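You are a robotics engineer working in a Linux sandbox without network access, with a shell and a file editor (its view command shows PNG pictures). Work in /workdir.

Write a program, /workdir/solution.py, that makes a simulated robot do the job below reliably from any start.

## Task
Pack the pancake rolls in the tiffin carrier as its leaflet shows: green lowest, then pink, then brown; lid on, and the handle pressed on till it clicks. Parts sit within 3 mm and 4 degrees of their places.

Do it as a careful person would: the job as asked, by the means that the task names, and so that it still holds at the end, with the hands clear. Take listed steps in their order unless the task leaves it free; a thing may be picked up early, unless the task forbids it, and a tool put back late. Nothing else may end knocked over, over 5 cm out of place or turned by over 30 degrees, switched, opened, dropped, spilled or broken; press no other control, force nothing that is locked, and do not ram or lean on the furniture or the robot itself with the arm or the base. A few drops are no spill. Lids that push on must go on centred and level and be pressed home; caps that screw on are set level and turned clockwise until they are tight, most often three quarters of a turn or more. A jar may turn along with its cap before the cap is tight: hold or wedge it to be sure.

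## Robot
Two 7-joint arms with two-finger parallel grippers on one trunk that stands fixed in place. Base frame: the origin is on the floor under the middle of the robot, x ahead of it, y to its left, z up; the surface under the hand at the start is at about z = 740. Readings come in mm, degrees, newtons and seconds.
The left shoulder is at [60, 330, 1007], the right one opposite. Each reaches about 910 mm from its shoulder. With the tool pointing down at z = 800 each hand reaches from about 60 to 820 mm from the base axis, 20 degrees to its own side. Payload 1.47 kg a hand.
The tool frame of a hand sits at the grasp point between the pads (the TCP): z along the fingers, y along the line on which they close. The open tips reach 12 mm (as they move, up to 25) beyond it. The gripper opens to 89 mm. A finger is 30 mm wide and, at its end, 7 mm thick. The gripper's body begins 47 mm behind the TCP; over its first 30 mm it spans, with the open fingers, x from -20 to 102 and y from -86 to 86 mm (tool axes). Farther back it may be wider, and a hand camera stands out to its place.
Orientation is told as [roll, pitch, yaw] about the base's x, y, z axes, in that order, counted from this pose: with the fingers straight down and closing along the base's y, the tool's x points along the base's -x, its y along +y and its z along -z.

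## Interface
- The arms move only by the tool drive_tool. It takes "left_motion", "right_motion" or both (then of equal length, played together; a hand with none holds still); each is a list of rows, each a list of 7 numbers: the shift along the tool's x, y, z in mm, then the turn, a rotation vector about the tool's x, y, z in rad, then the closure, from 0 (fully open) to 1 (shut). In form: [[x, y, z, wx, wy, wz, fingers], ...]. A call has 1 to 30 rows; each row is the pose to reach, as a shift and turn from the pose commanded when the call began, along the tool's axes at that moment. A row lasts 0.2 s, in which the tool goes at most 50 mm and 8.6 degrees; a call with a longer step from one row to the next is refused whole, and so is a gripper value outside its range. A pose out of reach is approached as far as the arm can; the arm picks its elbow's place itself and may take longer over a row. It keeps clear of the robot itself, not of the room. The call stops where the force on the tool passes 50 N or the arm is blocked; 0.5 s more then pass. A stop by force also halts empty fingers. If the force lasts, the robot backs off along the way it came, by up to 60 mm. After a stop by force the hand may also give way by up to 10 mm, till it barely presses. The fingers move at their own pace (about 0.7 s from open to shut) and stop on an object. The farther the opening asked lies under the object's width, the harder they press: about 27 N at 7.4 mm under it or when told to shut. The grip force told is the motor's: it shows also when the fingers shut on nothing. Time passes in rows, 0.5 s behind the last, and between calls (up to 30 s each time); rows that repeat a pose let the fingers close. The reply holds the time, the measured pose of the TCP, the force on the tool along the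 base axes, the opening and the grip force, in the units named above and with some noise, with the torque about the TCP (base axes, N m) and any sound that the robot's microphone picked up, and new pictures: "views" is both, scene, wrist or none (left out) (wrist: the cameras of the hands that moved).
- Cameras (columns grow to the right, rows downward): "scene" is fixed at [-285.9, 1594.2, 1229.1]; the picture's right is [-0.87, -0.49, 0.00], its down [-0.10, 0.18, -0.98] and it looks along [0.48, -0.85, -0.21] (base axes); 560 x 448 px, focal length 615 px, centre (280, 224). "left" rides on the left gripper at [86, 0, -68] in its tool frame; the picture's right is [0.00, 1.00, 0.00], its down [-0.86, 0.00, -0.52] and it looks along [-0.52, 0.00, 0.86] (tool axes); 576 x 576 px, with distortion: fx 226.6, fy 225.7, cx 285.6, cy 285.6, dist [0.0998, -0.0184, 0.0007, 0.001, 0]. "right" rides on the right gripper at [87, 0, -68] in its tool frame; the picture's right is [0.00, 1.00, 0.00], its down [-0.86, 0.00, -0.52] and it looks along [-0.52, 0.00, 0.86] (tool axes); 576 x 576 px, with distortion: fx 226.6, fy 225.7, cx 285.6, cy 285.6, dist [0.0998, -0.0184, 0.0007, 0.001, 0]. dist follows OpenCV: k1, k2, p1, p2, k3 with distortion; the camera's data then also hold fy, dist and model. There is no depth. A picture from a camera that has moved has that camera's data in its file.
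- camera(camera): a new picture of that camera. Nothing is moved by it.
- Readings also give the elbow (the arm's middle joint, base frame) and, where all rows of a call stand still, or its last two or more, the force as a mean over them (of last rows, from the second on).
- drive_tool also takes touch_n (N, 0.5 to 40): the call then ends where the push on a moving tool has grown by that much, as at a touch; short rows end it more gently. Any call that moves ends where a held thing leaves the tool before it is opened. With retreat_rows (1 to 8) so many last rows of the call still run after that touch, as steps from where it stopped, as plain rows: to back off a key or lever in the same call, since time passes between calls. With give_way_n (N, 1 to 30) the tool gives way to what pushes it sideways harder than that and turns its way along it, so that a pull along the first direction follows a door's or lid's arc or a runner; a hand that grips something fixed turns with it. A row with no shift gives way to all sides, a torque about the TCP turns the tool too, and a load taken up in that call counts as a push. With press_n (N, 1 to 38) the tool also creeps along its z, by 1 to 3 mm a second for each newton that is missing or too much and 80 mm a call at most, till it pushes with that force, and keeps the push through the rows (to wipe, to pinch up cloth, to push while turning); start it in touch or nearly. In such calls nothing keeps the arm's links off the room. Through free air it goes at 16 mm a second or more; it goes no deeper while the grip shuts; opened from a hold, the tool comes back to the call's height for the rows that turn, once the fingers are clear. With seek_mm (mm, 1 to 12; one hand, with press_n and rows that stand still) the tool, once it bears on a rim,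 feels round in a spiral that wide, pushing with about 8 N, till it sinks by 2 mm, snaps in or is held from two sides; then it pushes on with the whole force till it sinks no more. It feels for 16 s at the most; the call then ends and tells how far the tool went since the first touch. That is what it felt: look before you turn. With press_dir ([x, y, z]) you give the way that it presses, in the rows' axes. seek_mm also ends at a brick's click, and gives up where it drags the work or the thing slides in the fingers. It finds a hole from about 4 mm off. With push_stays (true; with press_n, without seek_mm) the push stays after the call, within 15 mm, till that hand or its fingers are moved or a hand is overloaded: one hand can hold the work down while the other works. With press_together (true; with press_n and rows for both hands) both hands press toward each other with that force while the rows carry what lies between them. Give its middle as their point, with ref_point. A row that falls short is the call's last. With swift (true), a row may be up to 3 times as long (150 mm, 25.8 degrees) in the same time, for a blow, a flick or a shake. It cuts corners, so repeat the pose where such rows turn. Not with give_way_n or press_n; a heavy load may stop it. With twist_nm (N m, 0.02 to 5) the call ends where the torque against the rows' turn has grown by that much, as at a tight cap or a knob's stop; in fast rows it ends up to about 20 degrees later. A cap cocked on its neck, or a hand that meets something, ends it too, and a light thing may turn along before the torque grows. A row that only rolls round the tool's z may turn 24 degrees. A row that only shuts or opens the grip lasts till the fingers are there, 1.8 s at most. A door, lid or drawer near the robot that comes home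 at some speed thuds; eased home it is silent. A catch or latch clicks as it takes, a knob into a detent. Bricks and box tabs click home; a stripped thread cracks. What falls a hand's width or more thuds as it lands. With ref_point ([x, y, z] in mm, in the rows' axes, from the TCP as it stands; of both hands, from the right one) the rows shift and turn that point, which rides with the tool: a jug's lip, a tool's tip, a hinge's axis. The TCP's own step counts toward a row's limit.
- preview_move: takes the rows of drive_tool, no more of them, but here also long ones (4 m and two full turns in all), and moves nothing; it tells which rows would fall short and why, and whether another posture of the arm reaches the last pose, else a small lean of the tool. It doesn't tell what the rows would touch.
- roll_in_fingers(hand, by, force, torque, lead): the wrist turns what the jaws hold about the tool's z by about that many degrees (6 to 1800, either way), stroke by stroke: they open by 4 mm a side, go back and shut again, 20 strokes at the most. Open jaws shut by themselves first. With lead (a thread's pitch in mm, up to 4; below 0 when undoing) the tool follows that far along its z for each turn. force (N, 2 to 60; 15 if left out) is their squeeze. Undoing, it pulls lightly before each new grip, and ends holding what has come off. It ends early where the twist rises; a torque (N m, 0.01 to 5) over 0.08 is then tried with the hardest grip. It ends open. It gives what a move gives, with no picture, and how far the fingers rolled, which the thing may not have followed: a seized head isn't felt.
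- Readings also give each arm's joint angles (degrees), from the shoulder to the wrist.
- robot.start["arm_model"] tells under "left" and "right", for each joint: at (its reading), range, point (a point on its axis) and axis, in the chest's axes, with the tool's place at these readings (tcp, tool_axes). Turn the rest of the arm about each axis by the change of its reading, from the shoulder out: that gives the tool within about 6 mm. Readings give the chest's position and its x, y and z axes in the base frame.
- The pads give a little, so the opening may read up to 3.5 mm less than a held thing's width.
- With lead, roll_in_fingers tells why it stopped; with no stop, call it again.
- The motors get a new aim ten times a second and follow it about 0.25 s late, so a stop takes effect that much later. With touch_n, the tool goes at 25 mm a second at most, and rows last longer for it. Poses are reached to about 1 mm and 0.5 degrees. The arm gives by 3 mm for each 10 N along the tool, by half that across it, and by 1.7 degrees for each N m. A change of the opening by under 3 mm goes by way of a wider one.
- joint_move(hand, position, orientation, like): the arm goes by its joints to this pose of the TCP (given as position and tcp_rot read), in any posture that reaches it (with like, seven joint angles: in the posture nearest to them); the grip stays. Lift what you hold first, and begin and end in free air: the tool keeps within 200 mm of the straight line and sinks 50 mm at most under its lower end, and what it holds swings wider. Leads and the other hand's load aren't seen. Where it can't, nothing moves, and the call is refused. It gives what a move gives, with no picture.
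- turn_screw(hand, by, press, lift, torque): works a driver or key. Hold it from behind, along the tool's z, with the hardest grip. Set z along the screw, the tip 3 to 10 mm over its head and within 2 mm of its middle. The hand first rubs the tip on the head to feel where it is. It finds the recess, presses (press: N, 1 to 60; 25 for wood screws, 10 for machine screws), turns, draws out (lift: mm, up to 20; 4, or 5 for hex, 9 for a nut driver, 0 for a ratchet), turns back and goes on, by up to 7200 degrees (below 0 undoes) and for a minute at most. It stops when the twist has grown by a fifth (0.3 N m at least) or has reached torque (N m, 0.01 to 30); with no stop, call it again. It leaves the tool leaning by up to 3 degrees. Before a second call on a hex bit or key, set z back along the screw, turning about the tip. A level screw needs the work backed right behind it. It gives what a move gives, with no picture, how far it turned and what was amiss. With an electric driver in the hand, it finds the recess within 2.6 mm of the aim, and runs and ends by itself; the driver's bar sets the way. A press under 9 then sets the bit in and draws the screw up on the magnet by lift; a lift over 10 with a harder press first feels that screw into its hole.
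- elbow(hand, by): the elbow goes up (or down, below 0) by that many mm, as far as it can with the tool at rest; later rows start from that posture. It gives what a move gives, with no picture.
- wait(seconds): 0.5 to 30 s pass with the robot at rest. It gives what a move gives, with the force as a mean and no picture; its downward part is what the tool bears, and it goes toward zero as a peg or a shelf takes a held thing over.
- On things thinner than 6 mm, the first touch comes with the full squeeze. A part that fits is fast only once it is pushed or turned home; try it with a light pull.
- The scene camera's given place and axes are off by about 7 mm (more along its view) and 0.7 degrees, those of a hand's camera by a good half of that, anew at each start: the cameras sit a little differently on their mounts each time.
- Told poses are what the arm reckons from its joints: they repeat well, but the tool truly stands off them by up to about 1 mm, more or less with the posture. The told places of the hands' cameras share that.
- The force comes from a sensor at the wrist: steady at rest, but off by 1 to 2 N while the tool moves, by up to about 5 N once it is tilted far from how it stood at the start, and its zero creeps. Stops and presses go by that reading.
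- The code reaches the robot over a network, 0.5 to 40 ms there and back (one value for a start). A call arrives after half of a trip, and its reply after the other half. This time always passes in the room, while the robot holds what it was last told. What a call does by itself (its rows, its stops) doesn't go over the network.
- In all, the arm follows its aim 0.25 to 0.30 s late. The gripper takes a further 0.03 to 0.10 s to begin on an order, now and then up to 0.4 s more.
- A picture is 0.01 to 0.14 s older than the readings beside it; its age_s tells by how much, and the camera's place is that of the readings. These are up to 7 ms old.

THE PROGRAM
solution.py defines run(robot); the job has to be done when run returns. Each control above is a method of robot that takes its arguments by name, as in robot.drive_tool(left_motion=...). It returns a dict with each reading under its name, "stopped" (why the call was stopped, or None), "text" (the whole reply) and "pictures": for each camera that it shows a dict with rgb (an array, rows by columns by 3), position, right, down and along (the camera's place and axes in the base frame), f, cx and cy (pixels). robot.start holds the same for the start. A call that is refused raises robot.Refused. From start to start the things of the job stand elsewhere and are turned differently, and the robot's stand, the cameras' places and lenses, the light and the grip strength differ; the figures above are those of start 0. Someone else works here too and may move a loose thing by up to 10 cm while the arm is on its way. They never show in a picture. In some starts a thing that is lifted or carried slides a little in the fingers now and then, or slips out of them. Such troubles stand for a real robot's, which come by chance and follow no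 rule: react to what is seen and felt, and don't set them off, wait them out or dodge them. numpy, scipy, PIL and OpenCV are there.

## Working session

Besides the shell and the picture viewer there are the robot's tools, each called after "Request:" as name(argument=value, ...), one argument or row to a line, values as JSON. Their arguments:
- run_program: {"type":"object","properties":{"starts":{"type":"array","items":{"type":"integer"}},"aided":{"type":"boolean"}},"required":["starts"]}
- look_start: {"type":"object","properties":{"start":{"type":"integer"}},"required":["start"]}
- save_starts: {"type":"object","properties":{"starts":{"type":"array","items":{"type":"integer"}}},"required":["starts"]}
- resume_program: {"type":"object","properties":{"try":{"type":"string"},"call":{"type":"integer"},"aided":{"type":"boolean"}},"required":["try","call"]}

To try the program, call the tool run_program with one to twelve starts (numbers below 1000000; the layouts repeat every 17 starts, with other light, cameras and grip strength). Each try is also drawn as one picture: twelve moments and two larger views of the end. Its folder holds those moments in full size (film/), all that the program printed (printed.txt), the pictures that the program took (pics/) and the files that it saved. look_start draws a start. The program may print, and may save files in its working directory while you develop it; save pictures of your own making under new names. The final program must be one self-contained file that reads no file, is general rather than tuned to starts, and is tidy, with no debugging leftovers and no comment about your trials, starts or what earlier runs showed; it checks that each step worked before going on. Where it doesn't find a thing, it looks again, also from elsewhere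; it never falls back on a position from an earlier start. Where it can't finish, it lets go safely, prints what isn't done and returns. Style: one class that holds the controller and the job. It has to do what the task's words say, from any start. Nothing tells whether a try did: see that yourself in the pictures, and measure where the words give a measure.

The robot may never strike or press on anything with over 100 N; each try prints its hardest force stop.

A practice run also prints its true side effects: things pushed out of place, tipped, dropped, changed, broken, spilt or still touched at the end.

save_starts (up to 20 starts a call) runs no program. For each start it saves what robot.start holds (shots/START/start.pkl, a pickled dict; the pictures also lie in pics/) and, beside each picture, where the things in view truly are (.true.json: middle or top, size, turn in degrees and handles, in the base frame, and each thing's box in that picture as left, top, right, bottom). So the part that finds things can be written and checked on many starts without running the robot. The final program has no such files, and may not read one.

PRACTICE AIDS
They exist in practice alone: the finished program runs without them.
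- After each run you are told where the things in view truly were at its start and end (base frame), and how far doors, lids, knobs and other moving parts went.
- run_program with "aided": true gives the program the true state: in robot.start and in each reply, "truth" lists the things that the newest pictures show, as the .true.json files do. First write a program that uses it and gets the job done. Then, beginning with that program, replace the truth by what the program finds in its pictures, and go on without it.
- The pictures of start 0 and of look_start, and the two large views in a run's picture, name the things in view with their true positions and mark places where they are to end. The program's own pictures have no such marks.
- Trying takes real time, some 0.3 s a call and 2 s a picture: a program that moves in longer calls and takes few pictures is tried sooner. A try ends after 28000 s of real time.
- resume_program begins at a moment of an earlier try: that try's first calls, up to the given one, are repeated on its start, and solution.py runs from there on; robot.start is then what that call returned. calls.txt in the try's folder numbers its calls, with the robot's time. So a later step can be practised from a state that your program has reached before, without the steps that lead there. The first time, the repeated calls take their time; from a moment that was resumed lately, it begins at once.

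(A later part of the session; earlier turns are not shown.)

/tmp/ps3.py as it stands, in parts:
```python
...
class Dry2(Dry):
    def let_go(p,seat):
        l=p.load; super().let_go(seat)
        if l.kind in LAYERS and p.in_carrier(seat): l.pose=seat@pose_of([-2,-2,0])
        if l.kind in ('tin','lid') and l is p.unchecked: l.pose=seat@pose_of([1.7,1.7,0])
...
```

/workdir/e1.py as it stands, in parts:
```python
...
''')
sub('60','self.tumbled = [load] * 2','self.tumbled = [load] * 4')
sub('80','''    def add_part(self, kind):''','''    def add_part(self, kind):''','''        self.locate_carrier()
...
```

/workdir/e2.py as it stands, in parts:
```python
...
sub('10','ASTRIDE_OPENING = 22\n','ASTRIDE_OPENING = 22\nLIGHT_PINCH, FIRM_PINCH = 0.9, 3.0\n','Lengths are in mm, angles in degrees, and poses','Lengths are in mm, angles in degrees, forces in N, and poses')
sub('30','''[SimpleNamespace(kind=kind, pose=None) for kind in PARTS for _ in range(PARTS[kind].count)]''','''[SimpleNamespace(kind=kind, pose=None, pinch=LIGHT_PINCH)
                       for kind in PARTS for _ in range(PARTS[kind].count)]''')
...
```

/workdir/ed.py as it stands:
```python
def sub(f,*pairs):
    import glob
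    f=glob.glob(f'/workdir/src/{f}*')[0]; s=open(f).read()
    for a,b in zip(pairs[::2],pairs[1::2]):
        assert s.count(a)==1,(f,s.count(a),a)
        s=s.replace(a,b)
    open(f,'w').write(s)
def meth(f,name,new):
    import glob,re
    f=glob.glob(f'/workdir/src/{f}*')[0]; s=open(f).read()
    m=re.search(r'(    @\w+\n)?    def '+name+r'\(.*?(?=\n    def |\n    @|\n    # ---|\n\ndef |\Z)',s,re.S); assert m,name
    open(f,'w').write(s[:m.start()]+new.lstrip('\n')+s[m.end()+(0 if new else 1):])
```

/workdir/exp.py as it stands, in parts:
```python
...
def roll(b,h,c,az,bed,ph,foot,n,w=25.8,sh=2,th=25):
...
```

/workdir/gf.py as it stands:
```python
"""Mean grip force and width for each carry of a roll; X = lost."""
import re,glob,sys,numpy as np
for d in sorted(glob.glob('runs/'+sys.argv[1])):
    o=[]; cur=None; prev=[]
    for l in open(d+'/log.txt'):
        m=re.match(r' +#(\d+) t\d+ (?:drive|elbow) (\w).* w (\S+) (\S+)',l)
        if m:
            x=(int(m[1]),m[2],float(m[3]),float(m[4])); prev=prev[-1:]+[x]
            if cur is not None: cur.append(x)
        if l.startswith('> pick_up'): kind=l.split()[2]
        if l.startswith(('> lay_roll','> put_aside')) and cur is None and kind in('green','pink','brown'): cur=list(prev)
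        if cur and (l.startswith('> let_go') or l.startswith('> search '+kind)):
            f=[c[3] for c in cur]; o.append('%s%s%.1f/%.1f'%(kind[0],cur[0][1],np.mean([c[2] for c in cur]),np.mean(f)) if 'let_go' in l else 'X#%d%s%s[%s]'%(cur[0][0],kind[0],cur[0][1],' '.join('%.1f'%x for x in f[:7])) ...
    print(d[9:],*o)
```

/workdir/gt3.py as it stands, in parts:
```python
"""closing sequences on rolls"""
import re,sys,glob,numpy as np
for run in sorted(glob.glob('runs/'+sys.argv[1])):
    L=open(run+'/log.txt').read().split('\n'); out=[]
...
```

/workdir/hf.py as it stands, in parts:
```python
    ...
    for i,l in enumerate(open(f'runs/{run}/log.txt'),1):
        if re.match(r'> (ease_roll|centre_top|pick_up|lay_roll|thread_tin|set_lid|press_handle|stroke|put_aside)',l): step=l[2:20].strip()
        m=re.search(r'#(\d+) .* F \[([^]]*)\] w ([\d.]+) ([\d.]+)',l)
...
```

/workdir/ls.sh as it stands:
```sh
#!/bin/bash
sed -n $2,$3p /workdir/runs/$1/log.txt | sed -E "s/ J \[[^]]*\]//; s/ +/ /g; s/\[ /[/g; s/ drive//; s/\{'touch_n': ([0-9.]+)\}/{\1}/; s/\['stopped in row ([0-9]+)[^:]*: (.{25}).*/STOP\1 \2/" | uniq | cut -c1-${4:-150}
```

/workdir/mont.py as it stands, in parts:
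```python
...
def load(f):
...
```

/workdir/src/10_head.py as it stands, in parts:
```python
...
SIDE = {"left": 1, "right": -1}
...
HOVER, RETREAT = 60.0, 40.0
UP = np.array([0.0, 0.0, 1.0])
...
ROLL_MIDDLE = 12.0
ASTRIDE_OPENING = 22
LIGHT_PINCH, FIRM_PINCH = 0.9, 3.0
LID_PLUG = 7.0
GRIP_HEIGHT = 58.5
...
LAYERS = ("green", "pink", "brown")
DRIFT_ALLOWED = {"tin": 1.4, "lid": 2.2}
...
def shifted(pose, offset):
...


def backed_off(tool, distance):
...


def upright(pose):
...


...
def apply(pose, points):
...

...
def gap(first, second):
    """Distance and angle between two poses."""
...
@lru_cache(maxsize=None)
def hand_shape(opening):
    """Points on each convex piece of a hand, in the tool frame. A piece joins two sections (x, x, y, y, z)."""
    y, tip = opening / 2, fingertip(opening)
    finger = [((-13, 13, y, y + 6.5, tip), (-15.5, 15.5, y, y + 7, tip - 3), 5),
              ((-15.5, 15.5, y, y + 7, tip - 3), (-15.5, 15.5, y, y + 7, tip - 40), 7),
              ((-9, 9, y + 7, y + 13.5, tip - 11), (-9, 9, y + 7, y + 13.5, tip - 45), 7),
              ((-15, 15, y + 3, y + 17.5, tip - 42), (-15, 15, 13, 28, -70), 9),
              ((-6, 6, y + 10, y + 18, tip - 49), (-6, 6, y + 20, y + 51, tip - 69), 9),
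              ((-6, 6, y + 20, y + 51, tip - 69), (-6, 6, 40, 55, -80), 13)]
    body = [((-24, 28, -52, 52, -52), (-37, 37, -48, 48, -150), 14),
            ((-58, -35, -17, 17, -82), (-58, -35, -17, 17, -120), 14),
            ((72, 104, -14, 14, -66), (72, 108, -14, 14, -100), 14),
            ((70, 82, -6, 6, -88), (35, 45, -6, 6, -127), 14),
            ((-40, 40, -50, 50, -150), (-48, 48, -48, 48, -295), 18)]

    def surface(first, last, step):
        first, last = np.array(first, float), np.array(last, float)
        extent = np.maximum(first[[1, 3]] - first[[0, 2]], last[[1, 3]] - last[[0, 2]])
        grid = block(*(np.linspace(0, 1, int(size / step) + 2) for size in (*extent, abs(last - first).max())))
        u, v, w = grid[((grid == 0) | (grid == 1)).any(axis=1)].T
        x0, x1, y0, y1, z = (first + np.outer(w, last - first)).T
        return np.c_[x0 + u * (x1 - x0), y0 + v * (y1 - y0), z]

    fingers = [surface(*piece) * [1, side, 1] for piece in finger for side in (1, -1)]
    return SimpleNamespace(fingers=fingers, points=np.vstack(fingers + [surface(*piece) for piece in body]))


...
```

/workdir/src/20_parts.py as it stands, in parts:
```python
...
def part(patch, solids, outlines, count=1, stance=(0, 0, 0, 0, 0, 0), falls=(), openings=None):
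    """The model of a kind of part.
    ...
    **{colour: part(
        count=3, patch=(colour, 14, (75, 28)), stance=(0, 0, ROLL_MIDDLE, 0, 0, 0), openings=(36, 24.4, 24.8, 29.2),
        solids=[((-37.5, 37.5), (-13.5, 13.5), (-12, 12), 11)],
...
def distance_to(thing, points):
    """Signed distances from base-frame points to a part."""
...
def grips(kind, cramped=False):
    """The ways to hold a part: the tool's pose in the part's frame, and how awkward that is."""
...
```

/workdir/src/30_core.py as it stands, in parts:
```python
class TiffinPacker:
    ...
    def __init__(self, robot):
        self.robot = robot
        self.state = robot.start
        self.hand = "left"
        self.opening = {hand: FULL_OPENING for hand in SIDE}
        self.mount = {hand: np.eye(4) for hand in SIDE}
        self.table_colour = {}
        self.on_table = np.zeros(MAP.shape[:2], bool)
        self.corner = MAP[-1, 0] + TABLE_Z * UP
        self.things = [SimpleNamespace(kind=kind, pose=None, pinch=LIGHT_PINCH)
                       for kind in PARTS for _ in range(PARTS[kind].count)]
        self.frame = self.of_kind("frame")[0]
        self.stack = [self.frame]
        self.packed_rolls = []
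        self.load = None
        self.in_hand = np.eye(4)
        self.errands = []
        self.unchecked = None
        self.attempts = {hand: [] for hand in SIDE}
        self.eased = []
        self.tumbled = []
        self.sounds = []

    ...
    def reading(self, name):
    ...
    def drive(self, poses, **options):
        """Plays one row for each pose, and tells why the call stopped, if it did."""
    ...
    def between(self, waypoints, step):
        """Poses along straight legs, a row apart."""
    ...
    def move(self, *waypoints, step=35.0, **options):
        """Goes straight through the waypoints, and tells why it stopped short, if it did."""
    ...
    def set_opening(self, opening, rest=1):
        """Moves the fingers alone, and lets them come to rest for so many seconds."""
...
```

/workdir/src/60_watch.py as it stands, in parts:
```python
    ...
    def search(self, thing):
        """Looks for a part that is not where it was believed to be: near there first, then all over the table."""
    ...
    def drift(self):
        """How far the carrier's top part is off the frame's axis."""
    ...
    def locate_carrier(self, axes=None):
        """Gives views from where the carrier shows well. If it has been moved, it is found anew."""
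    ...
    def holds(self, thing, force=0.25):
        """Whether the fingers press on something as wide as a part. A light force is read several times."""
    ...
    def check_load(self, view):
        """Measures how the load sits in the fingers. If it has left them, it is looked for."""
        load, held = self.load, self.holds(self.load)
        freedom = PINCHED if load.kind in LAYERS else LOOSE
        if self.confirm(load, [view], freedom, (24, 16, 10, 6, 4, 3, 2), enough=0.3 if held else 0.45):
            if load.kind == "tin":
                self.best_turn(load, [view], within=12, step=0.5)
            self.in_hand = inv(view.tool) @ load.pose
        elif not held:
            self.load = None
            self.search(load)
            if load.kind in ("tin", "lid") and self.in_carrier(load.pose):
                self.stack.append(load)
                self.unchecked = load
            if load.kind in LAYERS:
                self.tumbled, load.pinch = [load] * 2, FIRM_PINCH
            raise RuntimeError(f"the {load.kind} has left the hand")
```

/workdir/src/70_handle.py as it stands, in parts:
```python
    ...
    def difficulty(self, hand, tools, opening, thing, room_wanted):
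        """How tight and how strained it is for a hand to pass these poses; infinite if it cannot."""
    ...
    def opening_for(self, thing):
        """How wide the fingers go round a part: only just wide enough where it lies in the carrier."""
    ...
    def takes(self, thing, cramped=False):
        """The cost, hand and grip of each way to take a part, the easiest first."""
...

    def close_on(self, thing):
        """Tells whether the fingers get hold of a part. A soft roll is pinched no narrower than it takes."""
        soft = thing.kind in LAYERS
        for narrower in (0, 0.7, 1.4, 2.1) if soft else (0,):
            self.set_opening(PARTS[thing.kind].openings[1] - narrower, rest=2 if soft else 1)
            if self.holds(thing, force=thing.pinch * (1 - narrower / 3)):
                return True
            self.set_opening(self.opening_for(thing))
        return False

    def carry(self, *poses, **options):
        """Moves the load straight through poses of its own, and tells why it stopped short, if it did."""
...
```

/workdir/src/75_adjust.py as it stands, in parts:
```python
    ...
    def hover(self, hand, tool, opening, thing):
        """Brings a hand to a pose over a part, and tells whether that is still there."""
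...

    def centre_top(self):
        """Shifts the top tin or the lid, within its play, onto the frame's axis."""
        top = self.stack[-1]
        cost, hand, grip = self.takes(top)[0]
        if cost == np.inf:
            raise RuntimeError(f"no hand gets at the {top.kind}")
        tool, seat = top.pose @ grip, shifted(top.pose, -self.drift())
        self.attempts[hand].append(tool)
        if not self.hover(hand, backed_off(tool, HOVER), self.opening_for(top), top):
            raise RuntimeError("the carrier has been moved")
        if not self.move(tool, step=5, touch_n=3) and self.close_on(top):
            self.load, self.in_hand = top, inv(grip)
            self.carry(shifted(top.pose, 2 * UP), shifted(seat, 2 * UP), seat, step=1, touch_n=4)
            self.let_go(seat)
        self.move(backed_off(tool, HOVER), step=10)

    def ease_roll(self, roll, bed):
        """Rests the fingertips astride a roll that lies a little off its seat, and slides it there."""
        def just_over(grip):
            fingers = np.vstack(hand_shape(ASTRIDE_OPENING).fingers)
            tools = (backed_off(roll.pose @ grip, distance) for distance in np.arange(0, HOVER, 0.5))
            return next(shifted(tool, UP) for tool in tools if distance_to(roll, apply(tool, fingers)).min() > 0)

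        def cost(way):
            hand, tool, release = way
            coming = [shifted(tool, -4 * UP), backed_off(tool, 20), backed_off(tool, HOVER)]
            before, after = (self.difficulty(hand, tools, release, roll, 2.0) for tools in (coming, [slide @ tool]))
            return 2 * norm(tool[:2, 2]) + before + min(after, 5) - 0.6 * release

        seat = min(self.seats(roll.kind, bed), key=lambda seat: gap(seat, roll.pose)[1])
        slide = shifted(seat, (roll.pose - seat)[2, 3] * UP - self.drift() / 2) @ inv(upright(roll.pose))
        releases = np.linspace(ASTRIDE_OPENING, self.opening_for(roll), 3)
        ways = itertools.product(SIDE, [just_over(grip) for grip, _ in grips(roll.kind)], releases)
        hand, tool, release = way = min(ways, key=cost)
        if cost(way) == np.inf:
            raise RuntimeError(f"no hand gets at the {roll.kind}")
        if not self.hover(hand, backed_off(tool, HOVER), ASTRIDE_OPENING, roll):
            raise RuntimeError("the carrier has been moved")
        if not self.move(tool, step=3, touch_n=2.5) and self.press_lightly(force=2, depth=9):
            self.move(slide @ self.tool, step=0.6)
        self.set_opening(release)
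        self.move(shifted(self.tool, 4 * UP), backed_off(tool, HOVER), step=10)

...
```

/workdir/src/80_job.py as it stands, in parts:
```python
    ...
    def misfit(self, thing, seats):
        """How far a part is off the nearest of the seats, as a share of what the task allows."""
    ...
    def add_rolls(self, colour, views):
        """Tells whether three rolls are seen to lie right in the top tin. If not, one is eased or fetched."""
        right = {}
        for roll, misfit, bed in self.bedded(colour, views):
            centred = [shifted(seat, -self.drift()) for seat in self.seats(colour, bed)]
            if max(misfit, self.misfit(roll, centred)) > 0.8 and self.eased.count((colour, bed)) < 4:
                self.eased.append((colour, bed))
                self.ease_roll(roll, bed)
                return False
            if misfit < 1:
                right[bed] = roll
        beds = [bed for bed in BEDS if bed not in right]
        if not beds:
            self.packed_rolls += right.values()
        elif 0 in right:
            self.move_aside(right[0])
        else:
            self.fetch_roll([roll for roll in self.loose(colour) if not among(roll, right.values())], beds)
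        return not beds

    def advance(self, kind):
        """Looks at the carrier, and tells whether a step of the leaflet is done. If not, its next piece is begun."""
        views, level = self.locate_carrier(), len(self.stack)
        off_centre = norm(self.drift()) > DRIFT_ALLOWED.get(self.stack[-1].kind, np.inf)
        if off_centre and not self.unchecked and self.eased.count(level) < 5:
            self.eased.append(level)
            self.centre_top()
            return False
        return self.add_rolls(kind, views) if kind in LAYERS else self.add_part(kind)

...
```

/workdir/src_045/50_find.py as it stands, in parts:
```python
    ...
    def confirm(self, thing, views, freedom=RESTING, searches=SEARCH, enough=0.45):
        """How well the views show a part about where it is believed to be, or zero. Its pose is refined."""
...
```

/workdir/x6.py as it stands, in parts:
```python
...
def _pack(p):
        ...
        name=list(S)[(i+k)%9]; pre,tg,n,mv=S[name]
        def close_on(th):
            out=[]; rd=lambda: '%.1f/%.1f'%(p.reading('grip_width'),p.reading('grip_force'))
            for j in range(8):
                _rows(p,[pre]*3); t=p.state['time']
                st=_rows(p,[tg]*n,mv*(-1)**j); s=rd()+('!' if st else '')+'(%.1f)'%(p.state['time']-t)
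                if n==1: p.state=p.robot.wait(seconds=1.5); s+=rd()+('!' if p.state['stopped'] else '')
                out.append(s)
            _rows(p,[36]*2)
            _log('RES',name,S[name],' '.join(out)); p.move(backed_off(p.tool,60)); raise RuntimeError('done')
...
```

```bash
cd /workdir && python3 gt3.py '045_start[56]0' all; python3 gf.py '045_start[56]0'; python3 gf.py '04[27]*'; cat lying.py | head -30; python3 - <<'E'
import pickle,numpy as np
from types import SimpleNamespace
import glob
for d in sorted(glob.glob('runs/04[0-7]*')):
    try: R=pickle.load(open(d+'/rec.pkl','rb'))
    except Exception as e: continue
    seen={}
    for r in R:
        for t in r['truth']:
            if 'roll' in t['name'] and t['tilt']>30 and t['centre'][2]<765:
                seen.setdefault((t['name'][:2],int(t['centre'][0]/10),int(t['centre'][1]/10),t['centre'][2],t['tilt'],tuple(t['size'])),r['view'].n)
    if seen: print(d,seen)
E
```

```text
045_start50 grl(663,-153|7,37) 24.8/1.6 24.8/1.4; grl(496,90|-15,25) 24.8/2.1! 24.8/1.3 24.8/1.7; grl(558,3|-7,10) 25.1/1.0 25.1/1.3; grl(516,-31|0,19) 24.3/1.9 24.0/0.4!; grr(516,-29|10,12) 24.8/0.1 24.3/0.8 24.0/0.6; grl(387,36|-7,10) 24.0/0.3 22.4/2.2 22.4/2.0; pir(694,-248|-7,37) 24.8/1.7 24.8/2.5; pir(576,-287|18,25) 25.1/1.9 25.1/1.9; pil(567,-159|7,0) 24.8/0.9 24.8/1.5; brr(704,-315|-7,37) 24.8/1.4 24.8/1.4; brr(472,-156|18,25) 25.1/1.7 25.1/1.6; brr(578,-438|15,25) 24.8/1.4 24.8/1.5
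045_start60 grr(387,-157|-15,25) 24.7/2.0! 24.7/1.1 24.4/1.2; grr(511,-295|15,25) 25.2/1.7 24.7/1.2; grr(641,-205|0,19) 24.4/1.5 24.4/1.9; pir(514,-168|-15,25) 25.2/1.0; pir(577,-460|-15,25) 24.7/1.9 24.4/1.1; pir(357,-252|15,25) 24.7/1.4 24.7/1.1!; pir(515,-145|0,10) 23.7/1.7 24.4/1.3!; pir(514,-171|7,11) 24.4/1.2 24.7/2.9!; pir(512,-237|0,19) 24.4/1.0 23.7/0.5 22.9/1.2 22.9/1.3; brr(696,-317|-15,25) 24.7/0.8! 24.7/1.2 24.7/0.9; brr(422,-62|15,19) 24.7/0.8! 24.7/1.2 24.4/1.3 23.9/0.9!; brr(576,-316|0,19) 24.7/1.1 24.7/1.3
start50 gl24.8/1.4 gl24.8/1.6 X#172gl[1.4 1.3 0.0 0.0 0.1 0.1] X#213gl[1.9 0.4 0.5 0.5 0.1 0.1 0.1] gr24.1/0.9 gl22.4/1.8 pr24.8/1.6 pr25.1/1.7 pl24.8/1.3 br24.8/1.2 br25.1/1.5 br24.8/1.6
start60 gr24.4/1.1 gr24.8/1.2 gr24.4/1.6 X#215pr[0.8 0.3 0.1 0.0 0.0] pr24.4/1.5 pr24.7/1.2 X#312pr[1.7 1.3 0.1 0.0 0.1 0.1 0.0] X#366pr[1.1 2.9 0.1 0.1 0.0 0.0 0.3] pr22.9/1.1 br24.7/0.9 br23.9/0.9 br24.7/1.7
start35 gl24.9/1.5 gr24.4/2.0 gl24.9/1.7 gl24.0/1.0 pr24.9/1.5 pr24.9/1.0 pr24.9/1.2 br24.4/1.9 br24.9/1.5 bl24.9/1.5
start36 gl24.8/1.6 gr24.8/1.2 gr23.9/2.0 pr24.5/1.6 pr24.9/0.9 pl24.8/1.7 bl24.8/1.6 br24.4/1.9 br24.8/1.4
start38 bl24.8/1.9 gl24.8/1.8 gr24.8/1.5 gl24.8/0.8 X#242pr[0.6 0.1 0.0 0.0 0.0] pr23.2/0.7 pr24.8/1.4 pr24.8/0.9 bl24.8/1.5 br24.8/1.7 X#445bl[0.1 0.5 0.6 0.5 1.3 0.1 0.1] br23.8/0.7
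start39 gr24.8/1.6 gr24.8/2.0 gl24.8/1.6 pr25.2/1.2 pr25.1/1.3 pl24.8/1.4 bl24.8/1.6 br25.2/2.0 br24.8/1.6
start40 gr24.3/0.9 gr24.0/2.6 gr24.0/2.2 pl24.8/1.7 pr24.8/1.7 X#321pr[1.2 0.3 0.5 0.4 0.6 0.1 0.1] pr24.9/0.9 bl24.6/1.5 br24.8/1.8 br24.3/0.9
start41 gr25.2/1.4 gr23.9/1.0 gl24.8/1.7 pr25.2/1.8 pr24.8/1.8 pr25.2/1.2 br24.8/1.6 bl24.8/1.8 bl24.8/1.5
start43 gr25.0/1.5 gr23.7/0.6
start44 gr24.0/2.4 gr24.3/2.0 gl24.9/1.6 pr24.9/1.7 pr24.0/2.5 pl24.9/1.6 br24.3/2.0 br24.9/1.6 br24.3/2.2
start45 bl25.2/1.8 gr24.9/0.8 gr24.9/1.7 gr25.2/1.3 pr24.9/1.6 pr25.1/0.9 pr24.9/1.9 bl24.9/1.7 br25.2/1.4 bl24.9/1.5
start47 gr25.2/1.5 gr24.8/1.8 gr25.2/1.3 pr24.8/1.6 pr24.8/1.6 pr25.1/1.3 br24.8/1.5 br24.9/1.2 br24.8/1.7
start49 bl24.3/1.6 gr24.7/1.5 gr24.5/1.3 gr24.9/1.5 pl24.4/1.3 pr24.7/1.4 pr23.6/0.8 bl24.4/1.5 X#422bl[0.9 0.1 0.2 0.1 0.1] br24.7/1.7 X#533bl[0.9 0.1 0.0 0.1 0.0] br23.8/0.7
start50 gl24.8/1.7 gl25.1/1.3 gl24.6/1.3 pr24.2/1.0 pr25.1/1.9 pr24.8/1.6
start50 gl24.8/1.5 gl25.1/1.5 gl24.8/1.2 pr24.8/1.4 pr25.1/1.7 pr24.8/1.4 bl24.8/1.3 br25.1/1.6 br24.3/0.8
start55 gr24.3/2.1 gl25.2/1.4 gl25.3/1.2 pr25.0/1.4 pr25.0/1.3 pr25.0/1.5 bl25.0/1.7 bl25.0/1.8 br25.0/1.6
start60 gr25.1/1.1 gr24.7/1.4 gr24.3/1.1 pr24.7/1.2 pr24.7/1.4 pr22.9/0.9 br24.5/1.6 br24.7/1.1 br23.9/2.3
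start67 gl24.7/1.4 gl23.1/1.1 gl24.7/1.7 pr22.9/0.8 pr24.7/2.0
start68 gl24.8/1.9 gr22.9/0.7 gl24.8/1.6 pr23.5/1.0 pr25.2/1.4 pr24.8/1.5 br23.5/0.9 bl24.8/1.7 br24.8/1.7
start69 X#115gl[0.9 0.1 0.0 0.1 0.0] gl22.5/1.4 gr24.6/1.6 X#335gl[1.8 0.0 0.1 0.0 0.0] gl23.4/3.2 gl22.8/1.7
start70 gr24.8/1.9 gr24.4/2.5 gr24.8/1.5 pl24.8/1.6 pr24.8/2.0 pr24.8/1.5 br24.8/1.7 br24.4/1.9 bl24.8/1.5
start73 gr24.9/1.6 gr24.9/1.6 gl24.9/1.7 pr24.9/1.7 pl24.9/1.8 pr23.9/1.1 bl24.9/1.5 br24.9/1.7 br23.6/1.0
start75 gr25.2/1.5 gr24.8/1.8 gl24.8/1.6 pr25.2/1.7 pr24.8/1.8 pr24.8/1.1 br24.8/1.6 bl24.8/2.1 bl24.8/1.9
start78 gr24.8/1.8 gr24.5/1.6 gl24.1/2.2 gl24.4/2.1 gl24.8/1.7 pr24.4/1.9 pr24.8/1.5 pl24.8/1.6 br24.1/1.0 br24.1/1.8 br24.8/1.7
start79 bl25.0/1.8 gr24.5/1.4 gr24.4/1.4 gr24.0/0.9 pr25.0/1.3 pr23.7/1.8 pr25.3/1.2 X#367br[1.8 0.1 0.1 0.0 0.0] br24.0/2.6 bl25.0/1.5 bl23.0/1.1
start84 gl24.6/1.7 gl25.2/1.4 gl24.8/1.4 pl24.8/1.6 pr25.2/2.0 pr24.7/1.7 bl24.8/1.6 br24.8/1.9 br24.8/1.6
from plansim import *
rng=np.random.default_rng(int(sys.argv[1]))
for s in map(int,sys.argv[2:]):
    t0=time.time(); p=Dry(Fake()); p.things,p.corner=world(s); p.frame=p.of_kind('frame')[0]; p.stack=[p.frame]; p.pics=0; p.cost=-1; p.log=[]
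    p.things=[t for t in p.things if t.kind not in LAYERS]
    for t in p.of_kind('tin')+p.of_kind('lid'): t.pose=p.seats(t.kind)[0]; p.stack.append(t)
    h=p.of_kind('handle')[0]; h.pose=shifted(h.pose,[rng.uniform(-70,0),rng.uniform(-20,20),0])@pose_of(yaw=rng.uniform(-25,25))@PARTS['handle'].falls[rng.integers(2)]
    print('start',s,h.pose[:3,3],h.pose[:3,2],end=' '); p.survey()
    try: p.complete('handle')
    except LookupError as e: print('FAIL',e)
    Q=np.array(p.robot.Q); print(' | '.join(p.log).replace(', ',',')); print('   ',Q.min(0).round().astype(int),Q.max(0).round().astype(int),flush=True)
runs/040_start28 {('gr', 56, 0, 752.0, 180, (75.0, 27.0, 24.0)): 229, ('gr', 53, 2, 752.0, 180, (75.0, 27.0, 24.0)): 236, ('gr', 54, 1, 752.0, 180, (75.0, 27.0, 24.0)): 269}
runs/041_start28 {('gr', 56, 0, 752.0, 180, (75.0, 27.0, 24.0)): 230}
runs/042_start40 {('pi', 52, -11, 756.0, 180, (75.0, 27.0, 24.0)): 332}
runs/044_start24 {('pi', 80, -21, 758.0, 39, (75.0, 27.0, 24.0)): 238, ('pi', 44, 14, 754.0, 39, (75.0, 27.0, 24.0)): 253}
runs/045_start50 {('gr', 52, 1, 754.0, 39, (75.0, 27.0, 24.0)): 176, ('gr', 52, -3, 753.0, 100, (75.0, 27.0, 24.0)): 202, ('gr', 52, -3, 753.0, 80, (75.0, 27.0, 24.0)): 215, ('gr', 44, 3, 753.0, 80, (75.0, 27.0, 24.0)): 265, ('gr', 39, 3, 753.0, 80, (75.0, 27.0, 24.0)): 279, ('gr', 73, 5, 762.0, 80, (75.0, 27.0, 24.0)): 316}
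runs/045_start60 {('pi', 51, -14, 756.0, 101, (75.0, 27.0, 24.0)): 217, ('pi', 51, -14, 756.0, 100, (75.0, 27.0, 24.0)): 224, ('pi', 51, -14, 756.0, 99, (75.0, 27.0, 24.0)): 314, ('pi', 51, -17, 756.0, 81, (75.0, 27.0, 24.0)): 350, ('pi', 51, -17, 757.0, 73, (75.0, 27.0, 24.0)): 368, ('pi', 51, -23, 756.0, 81, (75.0, 27.0, 24.0)): 406}
```

```bash
cd /workdir && cp -r src src_047 && python3 - <<'E'
from ed import *
sub('10',"ASTRIDE_OPENING = 22\nLIGHT_PINCH, FIRM_PINCH = 0.9, 3.0\n","ASTRIDE_OPENINGS = (21, 20, 18, 20, 16, 18)\n")
sub('20',"openings=(36, 24.4, 24.8, 29.2)","openings=(36, 26, 25.6, 29.2)")
sub('30',"""[SimpleNamespace(kind=kind, pose=None, pinch=LIGHT_PINCH)
                       for kind in PARTS for _ in range(PARTS[kind].count)]""","[SimpleNamespace(kind=kind, pose=None) for kind in PARTS for _ in range(PARTS[kind].count)]")
sub('60',"self.tumbled, load.pinch = [load] * 2, FIRM_PINCH","self.tumbled = [load] * 2")
meth('70','close_on','''
    def close_on(self, thing):
        """Tells whether the fingers get hold of a part. A soft roll is pinched no narrower than it takes."""
        soft = thing.kind in LAYERS
        for narrower in np.arange(0, 4, 0.7) if soft else (0,):
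            self.set_opening(PARTS[thing.kind].openings[1] - narrower, rest=2 if soft else 1)
            if self.holds(thing, force=0.45):
                return True
        self.set_opening(self.opening_for(thing))
        return False
''')
meth('75','centre_top','''
    def centre_top(self):
        """Shifts the top tin or the lid, within its play, onto the frame's axis.

        Each further shift starts where the hand last let go, so that the errors of arm and camera cancel.
        """
        top = self.stack[-1]
        cost, hand, grip = self.takes(top)[0]
        if cost == np.inf:
            raise RuntimeError(f"no hand gets at the {top.kind}")
        tool = top.pose @ grip
        self.attempts[hand].append(tool)
        for _ in range(3):
            shift = -self.drift()
            if not self.hover(hand, backed_off(tool, HOVER), self.opening_for(top), top):
                raise RuntimeError("the carrier has been moved")
            if self.move(tool, step=5, touch_n=3) or not self.close_on(top):
                self.move(backed_off(tool, HOVER), step=10)
                raise RuntimeError(f"the fingers missed the {top.kind}")
            self.load, self.in_hand, seat = top, inv(grip), shifted(top.pose, shift)
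            self.move(shifted(tool, 2 * UP), shifted(tool, shift + 2 * UP), step=1, touch_n=4)
            for _ in range(2):
                self.move(shifted(tool, shift), step=1, touch_n=4)
            tool = shifted(self.tool, (tool - self.tool)[2, 3] * UP)
            self.let_go(seat)
            self.locate_carrier(tool[:3, :3])
            if norm(self.drift()) < 0.7 * DRIFT_ALLOWED[top.kind]:
                return
''')
sub('75','def ease_roll(self, roll, bed):','def ease_roll(self, roll, bed, opening):',
 'hand_shape(ASTRIDE_OPENING)','hand_shape(opening)','np.linspace(ASTRIDE_OPENING,','np.linspace(opening,','HOVER), ASTRIDE_OPENING, roll)','HOVER), opening, roll)')
sub('80','''            if max(misfit, self.misfit(roll, centred)) > 0.8 and self.eased.count((colour, bed)) < 4:
                self.eased.append((colour, bed))
                self.ease_roll(roll, bed)
                return False
''','''            openings = ASTRIDE_OPENINGS[self.eased.count((colour, bed)):]
            if openings and max(misfit, self.misfit(roll, centred)) > 0.8:
                self.eased.append((colour, bed))
                self.ease_roll(roll, bed, openings[0])
                return False
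''','self.eased.count(level) < 5','self.eased.count(level) < 2')
E
grep -n "pinch\|ASTRIDE" src/*.py plansim*.py; ./ls.sh 047_start69 964 1062 170 | grep -v "^> loc\|elbow\|fit frame\|fit tin"
```

```text
src/10_head.py:45:ASTRIDE_OPENINGS = (21, 20, 18, 20, 16, 18)
src/70_handle.py:115:        """Tells whether the fingers get hold of a part. A soft roll is pinched no narrower than it takes."""
src/80_job.py:92:            openings = ASTRIDE_OPENINGS[self.eased.count((colour, bed)):]
plansim2.py:18:    for t in p.things: t.pinch=0.9
 misfit green 1.27 [3.4 1.8 16.6]
 fit green [521] sup 0.84 [647.6 61.9 760.5] -7.3 moved 1.2 0.4 err [1.6 -1.1 -0.5] yaw 0.7 tilt 0.0/0
 misfit green 0.97 [44.6 1.2 15.8]
 fit green [521] sup 0.84 [658.1 148.4 761. ] -7.5 moved 0.3 0.2 err [1.1 -1.6 0. ] yaw 0.5 tilt 0.0/0
 misfit green 0.21 [-42.4 0.5 16.3]
 misfit green 1.91 [3.4 1.8 16.6]
> ease_roll green 0 
 #522 t938 l 4 [653.9 102. 956. ] [-0.1 -0.1 173. ] F [0.4 0.2 -0.4] w 21.7 0.0 
 #523 t943 l 6 {3} [653. 103.2 857.2] [0. 0. 173.1] F [0.2 0.1 -0.3] w 21.7 0.0 
 #524 LOOK frame [652.0, 110.0] -97 gr(47.4,-0.2,761|-1,0) gr(-40.3,0.1,761|-1,0) gr(6.0,0.7,761|-1,1) ti(2.1,-0.7,767|-1,0)
 #525 t948 l 22 {2.5} [654.2 102. 796.2] [-0.1 0. 173.1] F [0.1 0.4 1.5] w 21.7 0.8 
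 #526 t949 l 3 [654.1 102. 795.8] [-0.1 0. 173.1] F [0.5 0.3 0.7] w 21.7 0.1 
 #527 t950 l 3 [654.1 102. 795.8] [-0.1 0. 173.1] F [0.1 0.5 0.7] w 21.7 0.0 
 #528 t951 l 3 [654. 102.4 795.3] [-0.1 0. 173.1] F [0.3 0.4 1.5] w 21.7 0.2 
 #529 t952 l 3 [654.1 102.2 794.6] [-0.1 0. 173.1] F [0.3 0.5 2. ] w 21.7 0.4 
 #530 t954 l 3 [654.5 102. 793.7] [-0.1 0. 173.1] F [0. 0.6 2.4] w 21.7 0.0 
 #531 t955 l 3 [654.6 102. 793.8] [-0.1 0. 173.1] F [0. 0.6 2.3] w 21.7 0.3 
 #532 t956 l 3 [654.5 101.7 793. ] [-0.2 0.2 173.1] F [0.4 0.5 3.7] w 21.7 0.8 
 #533 t958 l 9 [652.8 106.3 791.1] [-0.1 0. 172.6] F [-0.3 0.4 0.1] w 22.0 1.0 
 #534 t960 l 5 [652.8 106.3 791.2] [-0.1 0. 172.6] F [0.2 0.3 -0.4] w 28.7 0.1 
 #535 t962 l 9 [653.4 103.4 855.8] [-0.1 0. 172.5] F [-0.1 0.4 -0.4] w 28.7 0.1 
 #536 t964 l 7 [595.5 114.1 967.8] [0.5 19.9 172.9] F [0. 0.4 -0.3] w 28.7 0.1 
 #537 LOOK frame [652.0, 110.0] -97 gr(47.4,-0.2,761|-1,0) gr(-40.3,0.1,761|-1,0) gr(5.1,-0.4,761|-1,1) ti(2.1,-0.7,767|-1,0)
 drift [-2.3 0.5 5.2]
> add_rolls green 
 fit green [537] sup 0.86 [652.7 103.5 761.2] 172.6 moved 1.1 0.4 err [1.7 -1.5 0.2] yaw 0.6 tilt 0.0/1
 misfit green 0.95 [2.7 0.8 16.5]
 fit green [537] sup 0.87 [647.9 62. 760.5] -7.3 moved 0.3 0.1 err [1.9 -1. -0.5] yaw 0.7 tilt 0.0/0
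 misfit green 0.97 [44.5 1.4 15.8]
 fit green [537] sup 0.84 [658.1 148.4 761. ] -7.1 moved 0.1 0.5 err [1.1 -1.6 0. ] yaw 0.9 tilt 0.0/0
 misfit green 0.16 [-42.4 0.2 16.3]
 misfit green 1.70 [2.7 0.8 16.5]
> ease_roll green 0 
 #538 t968 l 4 [652.7 103.5 957.5] [-0.3 -0.1 172.6] F [-0.1 0.2 -0.4] w 21.7 0.2 
 #539 t973 l 6 {3} [652.7 102.7 855.4] [0.1 0.1 172.7] F [0. 0.3 -0.3] w 21.7 0.1 
 #540 LOOK frame [652.0, 110.0] -97 gr(47.4,-0.2,761|-1,0) gr(-40.3,0.1,761|-1,0) gr(5.1,-0.4,761|-1,1) ti(2.1,-0.7,767|-1,0)
 #541 t978 l 21 {2.5} [653.1 104.1 796.6] [0.1 0.1 172.7] F [0.1 0.2 0.1] w 21.7 0.4 STOP21 the force on the tool cha
 #542 t980 l 5 [653. 104.1 796.7] [0.1 0.1 172.7] F [-0.1 0.2 -0.1] w 28.7 0.0 
 #543 t982 l 8 [652.5 103.6 856.1] [0.1 0.1 172.7] F [0.2 0. -0.3] w 28.7 0.0 
 #544 t984 l 7 [596. 114.4 968.2] [-0.2 20. 172.5] F [0.1 0.5 -0.4] w 28.7 0.1 
 #545 LOOK frame [652.0, 110.0] -97 gr(47.4,-0.2,761|-1,0) gr(-40.3,0.1,761|-1,0) gr(5.1,-0.4,761|-1,1) ti(2.1,-0.7,767|-1,0)
 drift [-2.4 0.5 5.2]
> add_rolls green 
 fit green [545] sup 0.84 [652.7 103.3 761.2] 172.8 moved 0.2 0.2 err [1.7 -1.7 0.2] yaw 0.8 tilt 0.0/1
 misfit green 0.97 [2.8 0.8 16.5]
 fit green [545] sup 0.86 [647.7 61.7 760.4] -7.5 moved 0.4 0.2 err [1.7 -1.3 -0.6] yaw 0.5 tilt 0.0/0
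 misfit green 0.99 [44.7 1.2 15.8]
 fit green [545] sup 0.84 [658.2 148.3 761. ] -7.4 moved 0.2 0.3 err [1.2 -1.7 0. ] yaw 0.6 tilt 0.0/0
 misfit green 0.20 [-42.5 0.3 16.4]
 misfit green 1.74 [2.8 0.8 16.5]
> ease_roll green 0 
 #546 t988 l 4 [653. 102.6 956.3] [0.2 -0.3 172.9] F [0.1 0.3 -0.4] w 21.7 0.2 
 #547 t993 l 6 {3} [652.2 102.9 856. ] [0. 0.2 172.9] F [0. 0.1 -0.3] w 21.7 0.0 
 #548 LOOK frame [652.0, 110.0] -97 gr(47.4,-0.2,761|-1,0) gr(-40.3,0.1,761|-1,0) gr(5.1,-0.4,761|-1,1) ti(2.1,-0.7,767|-1,0)
 #549 t998 l 22 {2.5} [653. 103.6 796.6] [0. 0.1 172.9] F [-0.1 0.3 0. ] w 22.0 0.1 STOP22 the force on the tool cha
 #550 t1000 l 5 [653. 103.6 796.6] [0. 0.2 172.9] F [0.1 0.2 -0.2] w 28.7 0.1 
 #551 t1002 l 8 [652.8 103.1 855.7] [0. 0.2 172.9] F [0. 0.1 -0.4] w 28.7 0.0 
 #552 t1004 l 7 [595.9 113.4 968.9] [0.1 19.8 173. ] F [0. 0.2 -0.3] w 28.7 0.1 
 #553 LOOK frame [652.0, 110.0] -97 gr(47.4,-0.2,761|-1,0) gr(-40.3,0.1,761|-1,0) gr(5.1,-0.4,761|-1,1) ti(2.1,-0.7,767|-1,0)
 drift [-2.4 0.5 5.2]
> add_rolls green 
 fit green [553] sup 0.86 [652.7 103. 761.1] 172.6 moved 0.3 0.2 err [1.7 -2. 0.1] yaw 0.6 tilt 0.0/1
 misfit green 1.13 [3.3 0.8 16.4]
 fit green [553] sup 0.88 [647.6 61.9 760.4] -6.8 moved 0.2 0.7 err [1.6 -1.1 -0.6] yaw 1.2 tilt 0.0/0
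 misfit green 0.97 [44.7 1.1 15.7]
 fit green [553] sup 0.83 [658.3 148.4 761. ] -7.2 moved 0.1 0.2 err [1.3 -1.6 -0. ] yaw 0.8 tilt 0.0/0
 misfit green 0.21 [-42.5 0.4 16.3]
 misfit green 1.89 [3.3 0.8 16.4]
> ease_roll green 0 
 #554 t1007 l 4 [652.7 103.2 956.1] [-0.3 -0.1 172.4] F [0. 0.3 -0.5] w 21.7 0.0 
 #555 t1012 l 6 {3} [652.6 102.4 856.3] [0.2 0.1 172.5] F [0.1 0.1 -0.4] w 22.0 0.0 
 #556 LOOK frame [652.0, 110.0] -97 gr(47.4,-0.2,761|-1,0) gr(-40.3,0.1,761|-1,0) gr(5.1,-0.4,761|-1,1) ti(2.1,-0.7,767|-1,0)
 #557 t1017 l 22 {2.5} [652.8 103.3 797. ] [0.2 0.1 172.5] F [0. 0. -0.2] w 22.0 0.1 STOP22 the force on the tool cha
 #558 t1019 l 5 [653. 102.9 797.9] [0.2 0.1 172.5] F [0. 0.2 -0.3] w 28.7 0.0 
 #559 t1021 l 8 [652.6 102.7 855.5] [0.2 0.1 172.5] F [0. 0.1 -0.5] w 28.7 0.0 
 #560 t1023 l 7 [595. 113.5 967.8] [0.1 19.9 172.5] F [0. 0.3 -0.4] w 28.7 0.1 
 #561 LOOK frame [652.0, 110.0] -97 gr(47.4,-0.2,761|-1,0) gr(-40.3,0.1,761|-1,0) gr(6.1,-0.3,761|-1,1) ti(2.1,-0.7,767|-1,0)
 drift [-2.4 0.5 5.2]
> add_rolls green 
 fit green [561] sup 0.79 [652.7 103.1 761.1] 173.1 moved 0.2 0.5 err [1.7 -0.9 0.1] yaw 1.1 tilt 0.0/1
 misfit green 1.16 [3.3 0.9 16.5]
 fit green [561] sup 0.87 [647.2 62. 760.3] -6.5 moved 0.4 0.3 err [1.2 -1. -0.7] yaw 1.5 tilt 0.0/0
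 misfit green 0.98 [44.8 0.8 15.8]
 fit green [561] sup 0.84 [658.1 148.6 761. ] -7.3 moved 0.3 0.0 err [1.1 -1.4 -0. ] yaw 0.7 tilt 0.0/0
 misfit green 0.19 [-42.5 0.3 16.4]
 misfit green 1.92 [3.3 0.9 16.5]
 misfit green 1.74 [44.8 0.8 15.8]
```

```bash
cd /workdir && python3 - <<'E'
from ed import *
sub('10',"ASTRIDE_OPENINGS = (21, 20, 18, 20, 16, 18)\n","ASTRIDE_OPENINGS = (21, 18)\n")
meth('75','ease_roll','''
    def astray(self, roll, bed):
        """Whether a roll lies noticeably off its seat, counted from the tin or from the frame."""
        seats = self.seats(roll.kind, bed)
        return max(self.misfit(roll, seats), self.misfit(roll, [shifted(seat, -self.drift()) for seat in seats])) > 0.8

    def ease_roll(self, roll, bed, opening):
        """Rests the fingertips astride a roll that lies a little off its seat, and slides it there."""
        def just_over(grip):
            fingers = np.vstack(hand_shape(opening).fingers)
            tools = (backed_off(roll.pose @ grip, distance) for distance in np.arange(0, HOVER, 0.5))
            return next(tool for tool in tools if distance_to(roll, apply(tool, fingers)).min() > 0)

        def slid(tool):
            seat = min(self.seats(roll.kind, bed), key=lambda seat: gap(seat, roll.pose)[1])
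            return shifted(seat, (roll.pose - seat)[2, 3] * UP - self.drift() / 2) @ inv(upright(roll.pose)) @ tool

        def cost(way):
            hand, tool, release = way
            coming = [shifted(tool, -3 * UP), backed_off(tool, 20), backed_off(tool, HOVER)]
            before, after = (self.difficulty(hand, tools, release, roll, 2.0) for tools in (coming, [slid(tool)]))
            return 2 * norm(tool[:2, 2]) + before + min(after, 5) - 0.6 * release

        releases = opening + np.array([0, 3.5, 7])
        ways = itertools.product(SIDE, [just_over(grip) for grip, _ in grips(roll.kind)], releases)
        hand, tool, release = way = min(ways, key=cost)
        if cost(way) == np.inf:
            raise RuntimeError(f"no hand gets at the {roll.kind}")
        tool = shifted(tool, 3.5 * UP)
        for _ in range(3):
            if not self.hover(hand, backed_off(tool, HOVER), opening, roll):
                raise RuntimeError("the carrier has been moved")
            if not self.move(tool, step=3, touch_n=2.5) and self.press_lightly(force=2, depth=11, goal=slid(tool)):
                tool = slid(tool)
            self.set_opening(release)
            self.move(shifted(self.tool, 4 * UP), backed_off(tool, HOVER), step=10)
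            if not (self.confirm(roll, self.locate_carrier()) and self.astray(roll, bed)):
                return
''')
meth('75','press_lightly','''
    def press_lightly(self, force, depth, goal=None):
        """Goes down step by step till the force at rest has grown so much, and keeps it so on the way to a goal.

        Tells whether the force was met within the depth.
        """
        way = [self.tool] + ([] if goal is None else self.between([self.tool, goal], 1.0))
        down, pushes = 0.0, []
        while way and down < depth:
            self.drive([shifted(way[0], -down * UP)] * 3)
            pushes.append(self.reading("ft_force")[2])
            if pushes[-1] - pushes[0] > force:
                way.pop(0)
            else:
                down += 0.6
        return not way
''')
sub('80','''            centred = [shifted(seat, -self.drift()) for seat in self.seats(colour, bed)]
''','','''if openings and max(misfit, self.misfit(roll, centred)) > 0.8:''','''if openings and self.astray(roll, bed):''')
E
tail -22 src/75_adjust.py; python3 - <<'E'
import re,glob
# forces in the eases of the last batch
for d in sorted(glob.glob('/workdir/runs/047*')):
    L=open(d+'/log.txt').read().split('\n')
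    for i,l in enumerate(L):
        if l.startswith('> ease_roll'):
            o=[]
            for k in L[i+1:]:
                if k.startswith('>'): break
                m=re.search(r'drive \w (\d+) .*F \[([^]]*)\] w (\S+) (\S+)',k)
                if m and (m[1]=='3' or o): o.append('%s/%s'%(m[2].split()[2],m[4]))
            print(d[-7:],l[12:],*o[-12:-2])
E
```

```text
            self.move(shifted(self.tool, (drop + strokes.rise) * UP), step=10)
        if clear:
            self.move(shifted(self.tool, way), step=3, touch_n=5)
        self.move(shifted(self.tool, 30 * UP), step=10)
        self.search(roll)
        return True

    def press_lightly(self, force, depth, goal=None):
        """Goes down step by step till the force at rest has grown so much, and keeps it so on the way to a goal.

        Tells whether the force was met within the depth.
        """
        way = [self.tool] + ([] if goal is None else self.between([self.tool, goal], 1.0))
        down, pushes = 0.0, []
        while way and down < depth:
            self.drive([shifted(way[0], -down * UP)] * 3)
            pushes.append(self.reading("ft_force")[2])
            if pushes[-1] - pushes[0] > force:
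                way.pop(0)
            else:
                down += 0.6
        return not way
start50 green -1  0.1/0.1 0.2/0.5 -0.1/0.1 -0.1/0.1 1.8/0.4 1.7/0.3 2./0.2 2.2/0.8 2.5/0.3
start50 green 1  -0.1/0.0 -0.2/0.1 0.5/0.3 0.2/0.4 0.3/0.3 2.2/0.2 0.6/0.5
start50 green 1  -0.1/0.0 -0.2/0.1 -0.2/0.1 1./0.8 1.1/0.7 0.7/0.6 1.6/0.1 2.1/0.1 1.3/0.5
start50 green 1  -0.3/0.0 -0.3/0.0 -0.5/0.1 0.2/0.0 0./0.4 0.9/0.5 1.3/0.5 1.7/0.8 2.3/0.4 2.1/0.7
start50 pink -1  -0.2/0.1 -0.2/0.2 0.3/0.5 -0.3/0.0 1.4/0.4 2.2/0.1 0.9/1.2
start50 brown -1  0.1/0.0 0./0.0 1.7/0.3 1.6/0.4 2.3/0.4 2.7/0.6
start50 brown -1  -0.1/0.0 0.3/0.4 0.3/0.9 1./0.3 0.5/0.5 1.8/0.3 2.1/0.4 1.8/0.4
start50 brown 1  0.3/0.0 0.8/0.4 0.2/0.0 0.2/0.1 0.9/0.1 1.6/0.0 2.3/0.2 2./0.6 2.8/0.7 2.8/1.4
start50 brown 0  0.4/0.0 0.5/0.2 0.4/0.3 0.8/0.4 0.4/0.3 1./0.5 1.3/0.5 1.7/0.6 2.5/1.2 0.5/0.4
start55 pink -1  -0.5/0.2 -0.5/0.0 0./0.6 0.5/0.5 1.1/0.6 0.6/0.4 1.1/0.0 1.6/1.2 3./0.6 2.4/1.3
start55 pink 0  -0.4/0.0 -0.4/0.1 0./0.1 0.6/0.1 1.2/0.3 0.8/0.5 2.1/0.3 2./0.7
start67 green 1  0.2/0.2 0.3/0.1 0.7/0.2 0.7/0.1 1.2/0.4 1.8/0.0 1.9/0.6 2.4/0.6 3.7/0.6 3.1/0.2
start67 green 1  0.6/0.1 1.7/0.6 0.9/0.0 0.8/0.4 0.8/0.0 1.4/0.2 2.6/0.2 2.7/0.6 3.7/0.0 3.9/0.4
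start67 green 0  0.4/0.1 0.1/0.0 0.3/0.0 0.2/0.2 0.2/0.1 0.4/0.2 0.3/0.3 0.9/0.1 2.7/0.3 2./0.5
start67 green 1  0.4/0.1 0.6/0.0 0.2/0.4 0.9/0.1 0.8/0.0 0.6/0.7 0.8/0.0 2.3/0.3 2.7/0.4 2.8/0.7
start67 pink -1  0.9/0.2 0.2/0.0 0./0.1 0.6/0.1 0.9/0.1 1.4/0.5 0.8/0.4 0.4/0.1 1.1/0.7 1.9/0.9
start67 pink -1  0.1/0.0 0.2/0.1 0./0.0 0.4/0.0 0.1/0.0 0.9/0.0 0.1/0.2 0.1/0.3 1.4/0.6 0.9/0.1
start67 pink -1  0.6/0.1 0.6/0.0 0.4/0.0 0.3/0.1 0.5/0.1 0.5/0.2 0.4/0.0 0.8/0.1 1.2/0.3 0.3/0.8
start67 pink -1  0.1/0.1 0.5/0.0 0.1/0.0 0./0.0 -0.1/1.2 0.1/0.8 0.4/0.0 1./0.6 0.4/0.3 0.4/0.8
start68 green 1  -0.4/0.0 -0.4/0.1 -0.4/0.1 0.4/0.1 0.1/0.1 1.1/0.8 0.2/0.4 1.3/0.5 1.8/0.5 0.8/0.6
start68 green 1  -0.2/0.1 -0.3/0.1 -0.1/0.1 -0.2/0.2 -0.1/0.5 0.7/0.9 0.2/0.2 1.6/0.4 1.9/0.2 2.1/0.8
start68 green 1  -0.4/0.1 -0.4/0.1 -0.3/0.0 0.1/0.0 -0.1/0.2 -0.1/0.1 1.5/0.4 1.5/0.1 2.2/1.7 2.2/1.1
start68 green 1 
start68 pink 1  -0.3/0.0 -0.4/0.1 -0.3/0.1 0.8/0.4 0.6/0.0 1.2/0.6 1.3/0.8 1.6/0.8 3./0.6 2.7/0.8
start69 green -1  -0.4/0.0 -0.1/0.0 -0.2/0.1 0./0.1 -0.3/0.0 0.5/0.0 0.1/0.5 1.4/0.1 1.9/0.7 1.3/0.5
start69 green 1  0.2/0.3 0.1/0.5 0.6/0.7 1.4/0.8 1.6/0.8 1.9/1.0 2.9/1.3 2.3/0.6
start69 green 1  -0.2/0.1 0.3/0.4 0.2/0.4 1.6/0.6 2.5/1.7 1.9/1.0
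start69 green 1  0.2/0.2 0.1/0.2 -0.1/0.2 0.7/0.6 1.6/0.6 2.2/1.4 3.1/1.5 2.1/0.7
start69 green 1  -0.4/0.0 0.4/0.1 1.7/0.3 0.2/0.3
start69 green 0  0.7/0.1 0.7/0.0 1.5/0.2 2./0.4 2.4/0.0 2.3/0.3 3.7/0.8 0.1/1.0
start69 green 0 
start69 green 0 
start69 green 0 
start70 green -1  -1./0.0 -0.2/0.0 0.4/0.0 0.5/0.1 0.3/0.0
start70 green -1 
start70 green -1  0.2/0.1 0.5/0.4 0.4/0.1 0.6/0.2 1.4/0.2 1.2/0.2 2./0.9 2.5/0.9 3./0.5
start70 green 0  -0.1/0.1 0.1/0.0 0.1/0.0 -0.1/0.1 0.2/0.1 0.3/0.0 1.7/0.1 1.9/0.3 2.6/1.2 2.1/0.9
start75 brown -1  0.1/0.0 0.1/0.0 0.2/0.1 0.1/0.1 1.7/0.3 1.5/0.5 1.2/0.2 2./0.8 2.7/0.3 3./1.3
start78 green -1  0.5/0.0 0.6/0.1 0.5/0.0 0.9/0.2 1.3/0.7 1./0.4 1.8/0.2 2.2/0.5 2.7/0.5 3./0.7
start78 green -1  0.5/0.2 0.9/0.2 1.3/0.1 0.9/0.2 0.9/0.2 1.6/0.6 1.9/0.6 2.5/0.8 2.8/0.8 3./1.3
start78 green -1  0.4/0.1 0.9/0.2 0.7/0.3 2.1/0.2 1.6/0.5 1.3/0.7 2.1/0.5 2.5/0.1 2.4/0.6
start78 green -1  0.7/0.0 0.4/0.0 1.2/0.4 0.8/0.4 1.8/0.0 2.1/0.2 2.1/0.4 2.3/0.7 3.2/0.2 2.2/1.2
start78 green 1  0.4/0.1 0.6/0.1 0.6/0.1 0.4/0.1 0.6/0.0 1.7/0.4 2.2/0.6 2.3/0.6 2.6/1.0 2.8/1.3
start78 green 1  0.6/0.0 0.5/0.0 0.5/0.1 1.7/0.5 1.1/0.1 1.9/0.1 1.9/0.9 2.5/0.4 2.6/1.0 3.2/1.3
start78 green 1  0.6/0.5 1.1/0.6 0.5/0.3 0.9/0.2 1.1/0.3 2.1/0.2 2.3/0.4 2.8/0.8 3.5/1.3 0.9/2.4
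start78 green 1  0.7/0.1 0.5/0.0 0.3/0.1 0.3/0.2 1./0.3 1./0.3 0.6/0.1 1.5/0.4 2.8/0.9 3.1/0.3
start78 pink 1  0.3/0.1 0.6/0.1 0.3/0.1 1.2/0.4 0.7/0.2 1.4/0.4 2.1/0.1 2.4/0.8 2.6/0.7 2.9/0.5
start78 brown -1  0.3/0.1 0.4/0.7 1.2/0.4 0.7/0.3 0.8/0.0 0.5/0.1 1.3/0.0 1.9/0.0 2.7/1.1 2.9/0.6
start79 brown 0  1.4/0.0 1.7/0.1 1.5/0.1 1.7/0.6 2.1/0.5 1.9/0.7 1.9/1.0 1.7/1.3 1.2/1.1 2.4/0.9
start79 brown 0  1.5/0.2 1.9/0.6 1.6/0.8 2./0.2 2.2/0.9 2.4/1.5 2.2/1.3 2.6/0.5 3.2/1.1 1.3/0.9
start84 green -1  -0.2/0.0 -0.4/0.0 -0.4/0.0 0.8/0.3 0.3/0.3 0./0.3 1.4/0.3 2.4/0.4 2.5/0.4
start84 pink -1 
start84 pink -1  -0.1/0.1 -0.2/0.1 -0.2/0.0 0.6/0.1 1.3/0.3 1.8/0.2 2./0.0 2.3/1.0
start84 pink -1 
start84 brown -1  -0.2/0.1 0.5/0.1 0.4/0.0 1.3/0.9 1.6/0.3 2.1/0.3 2.4/0.2
```

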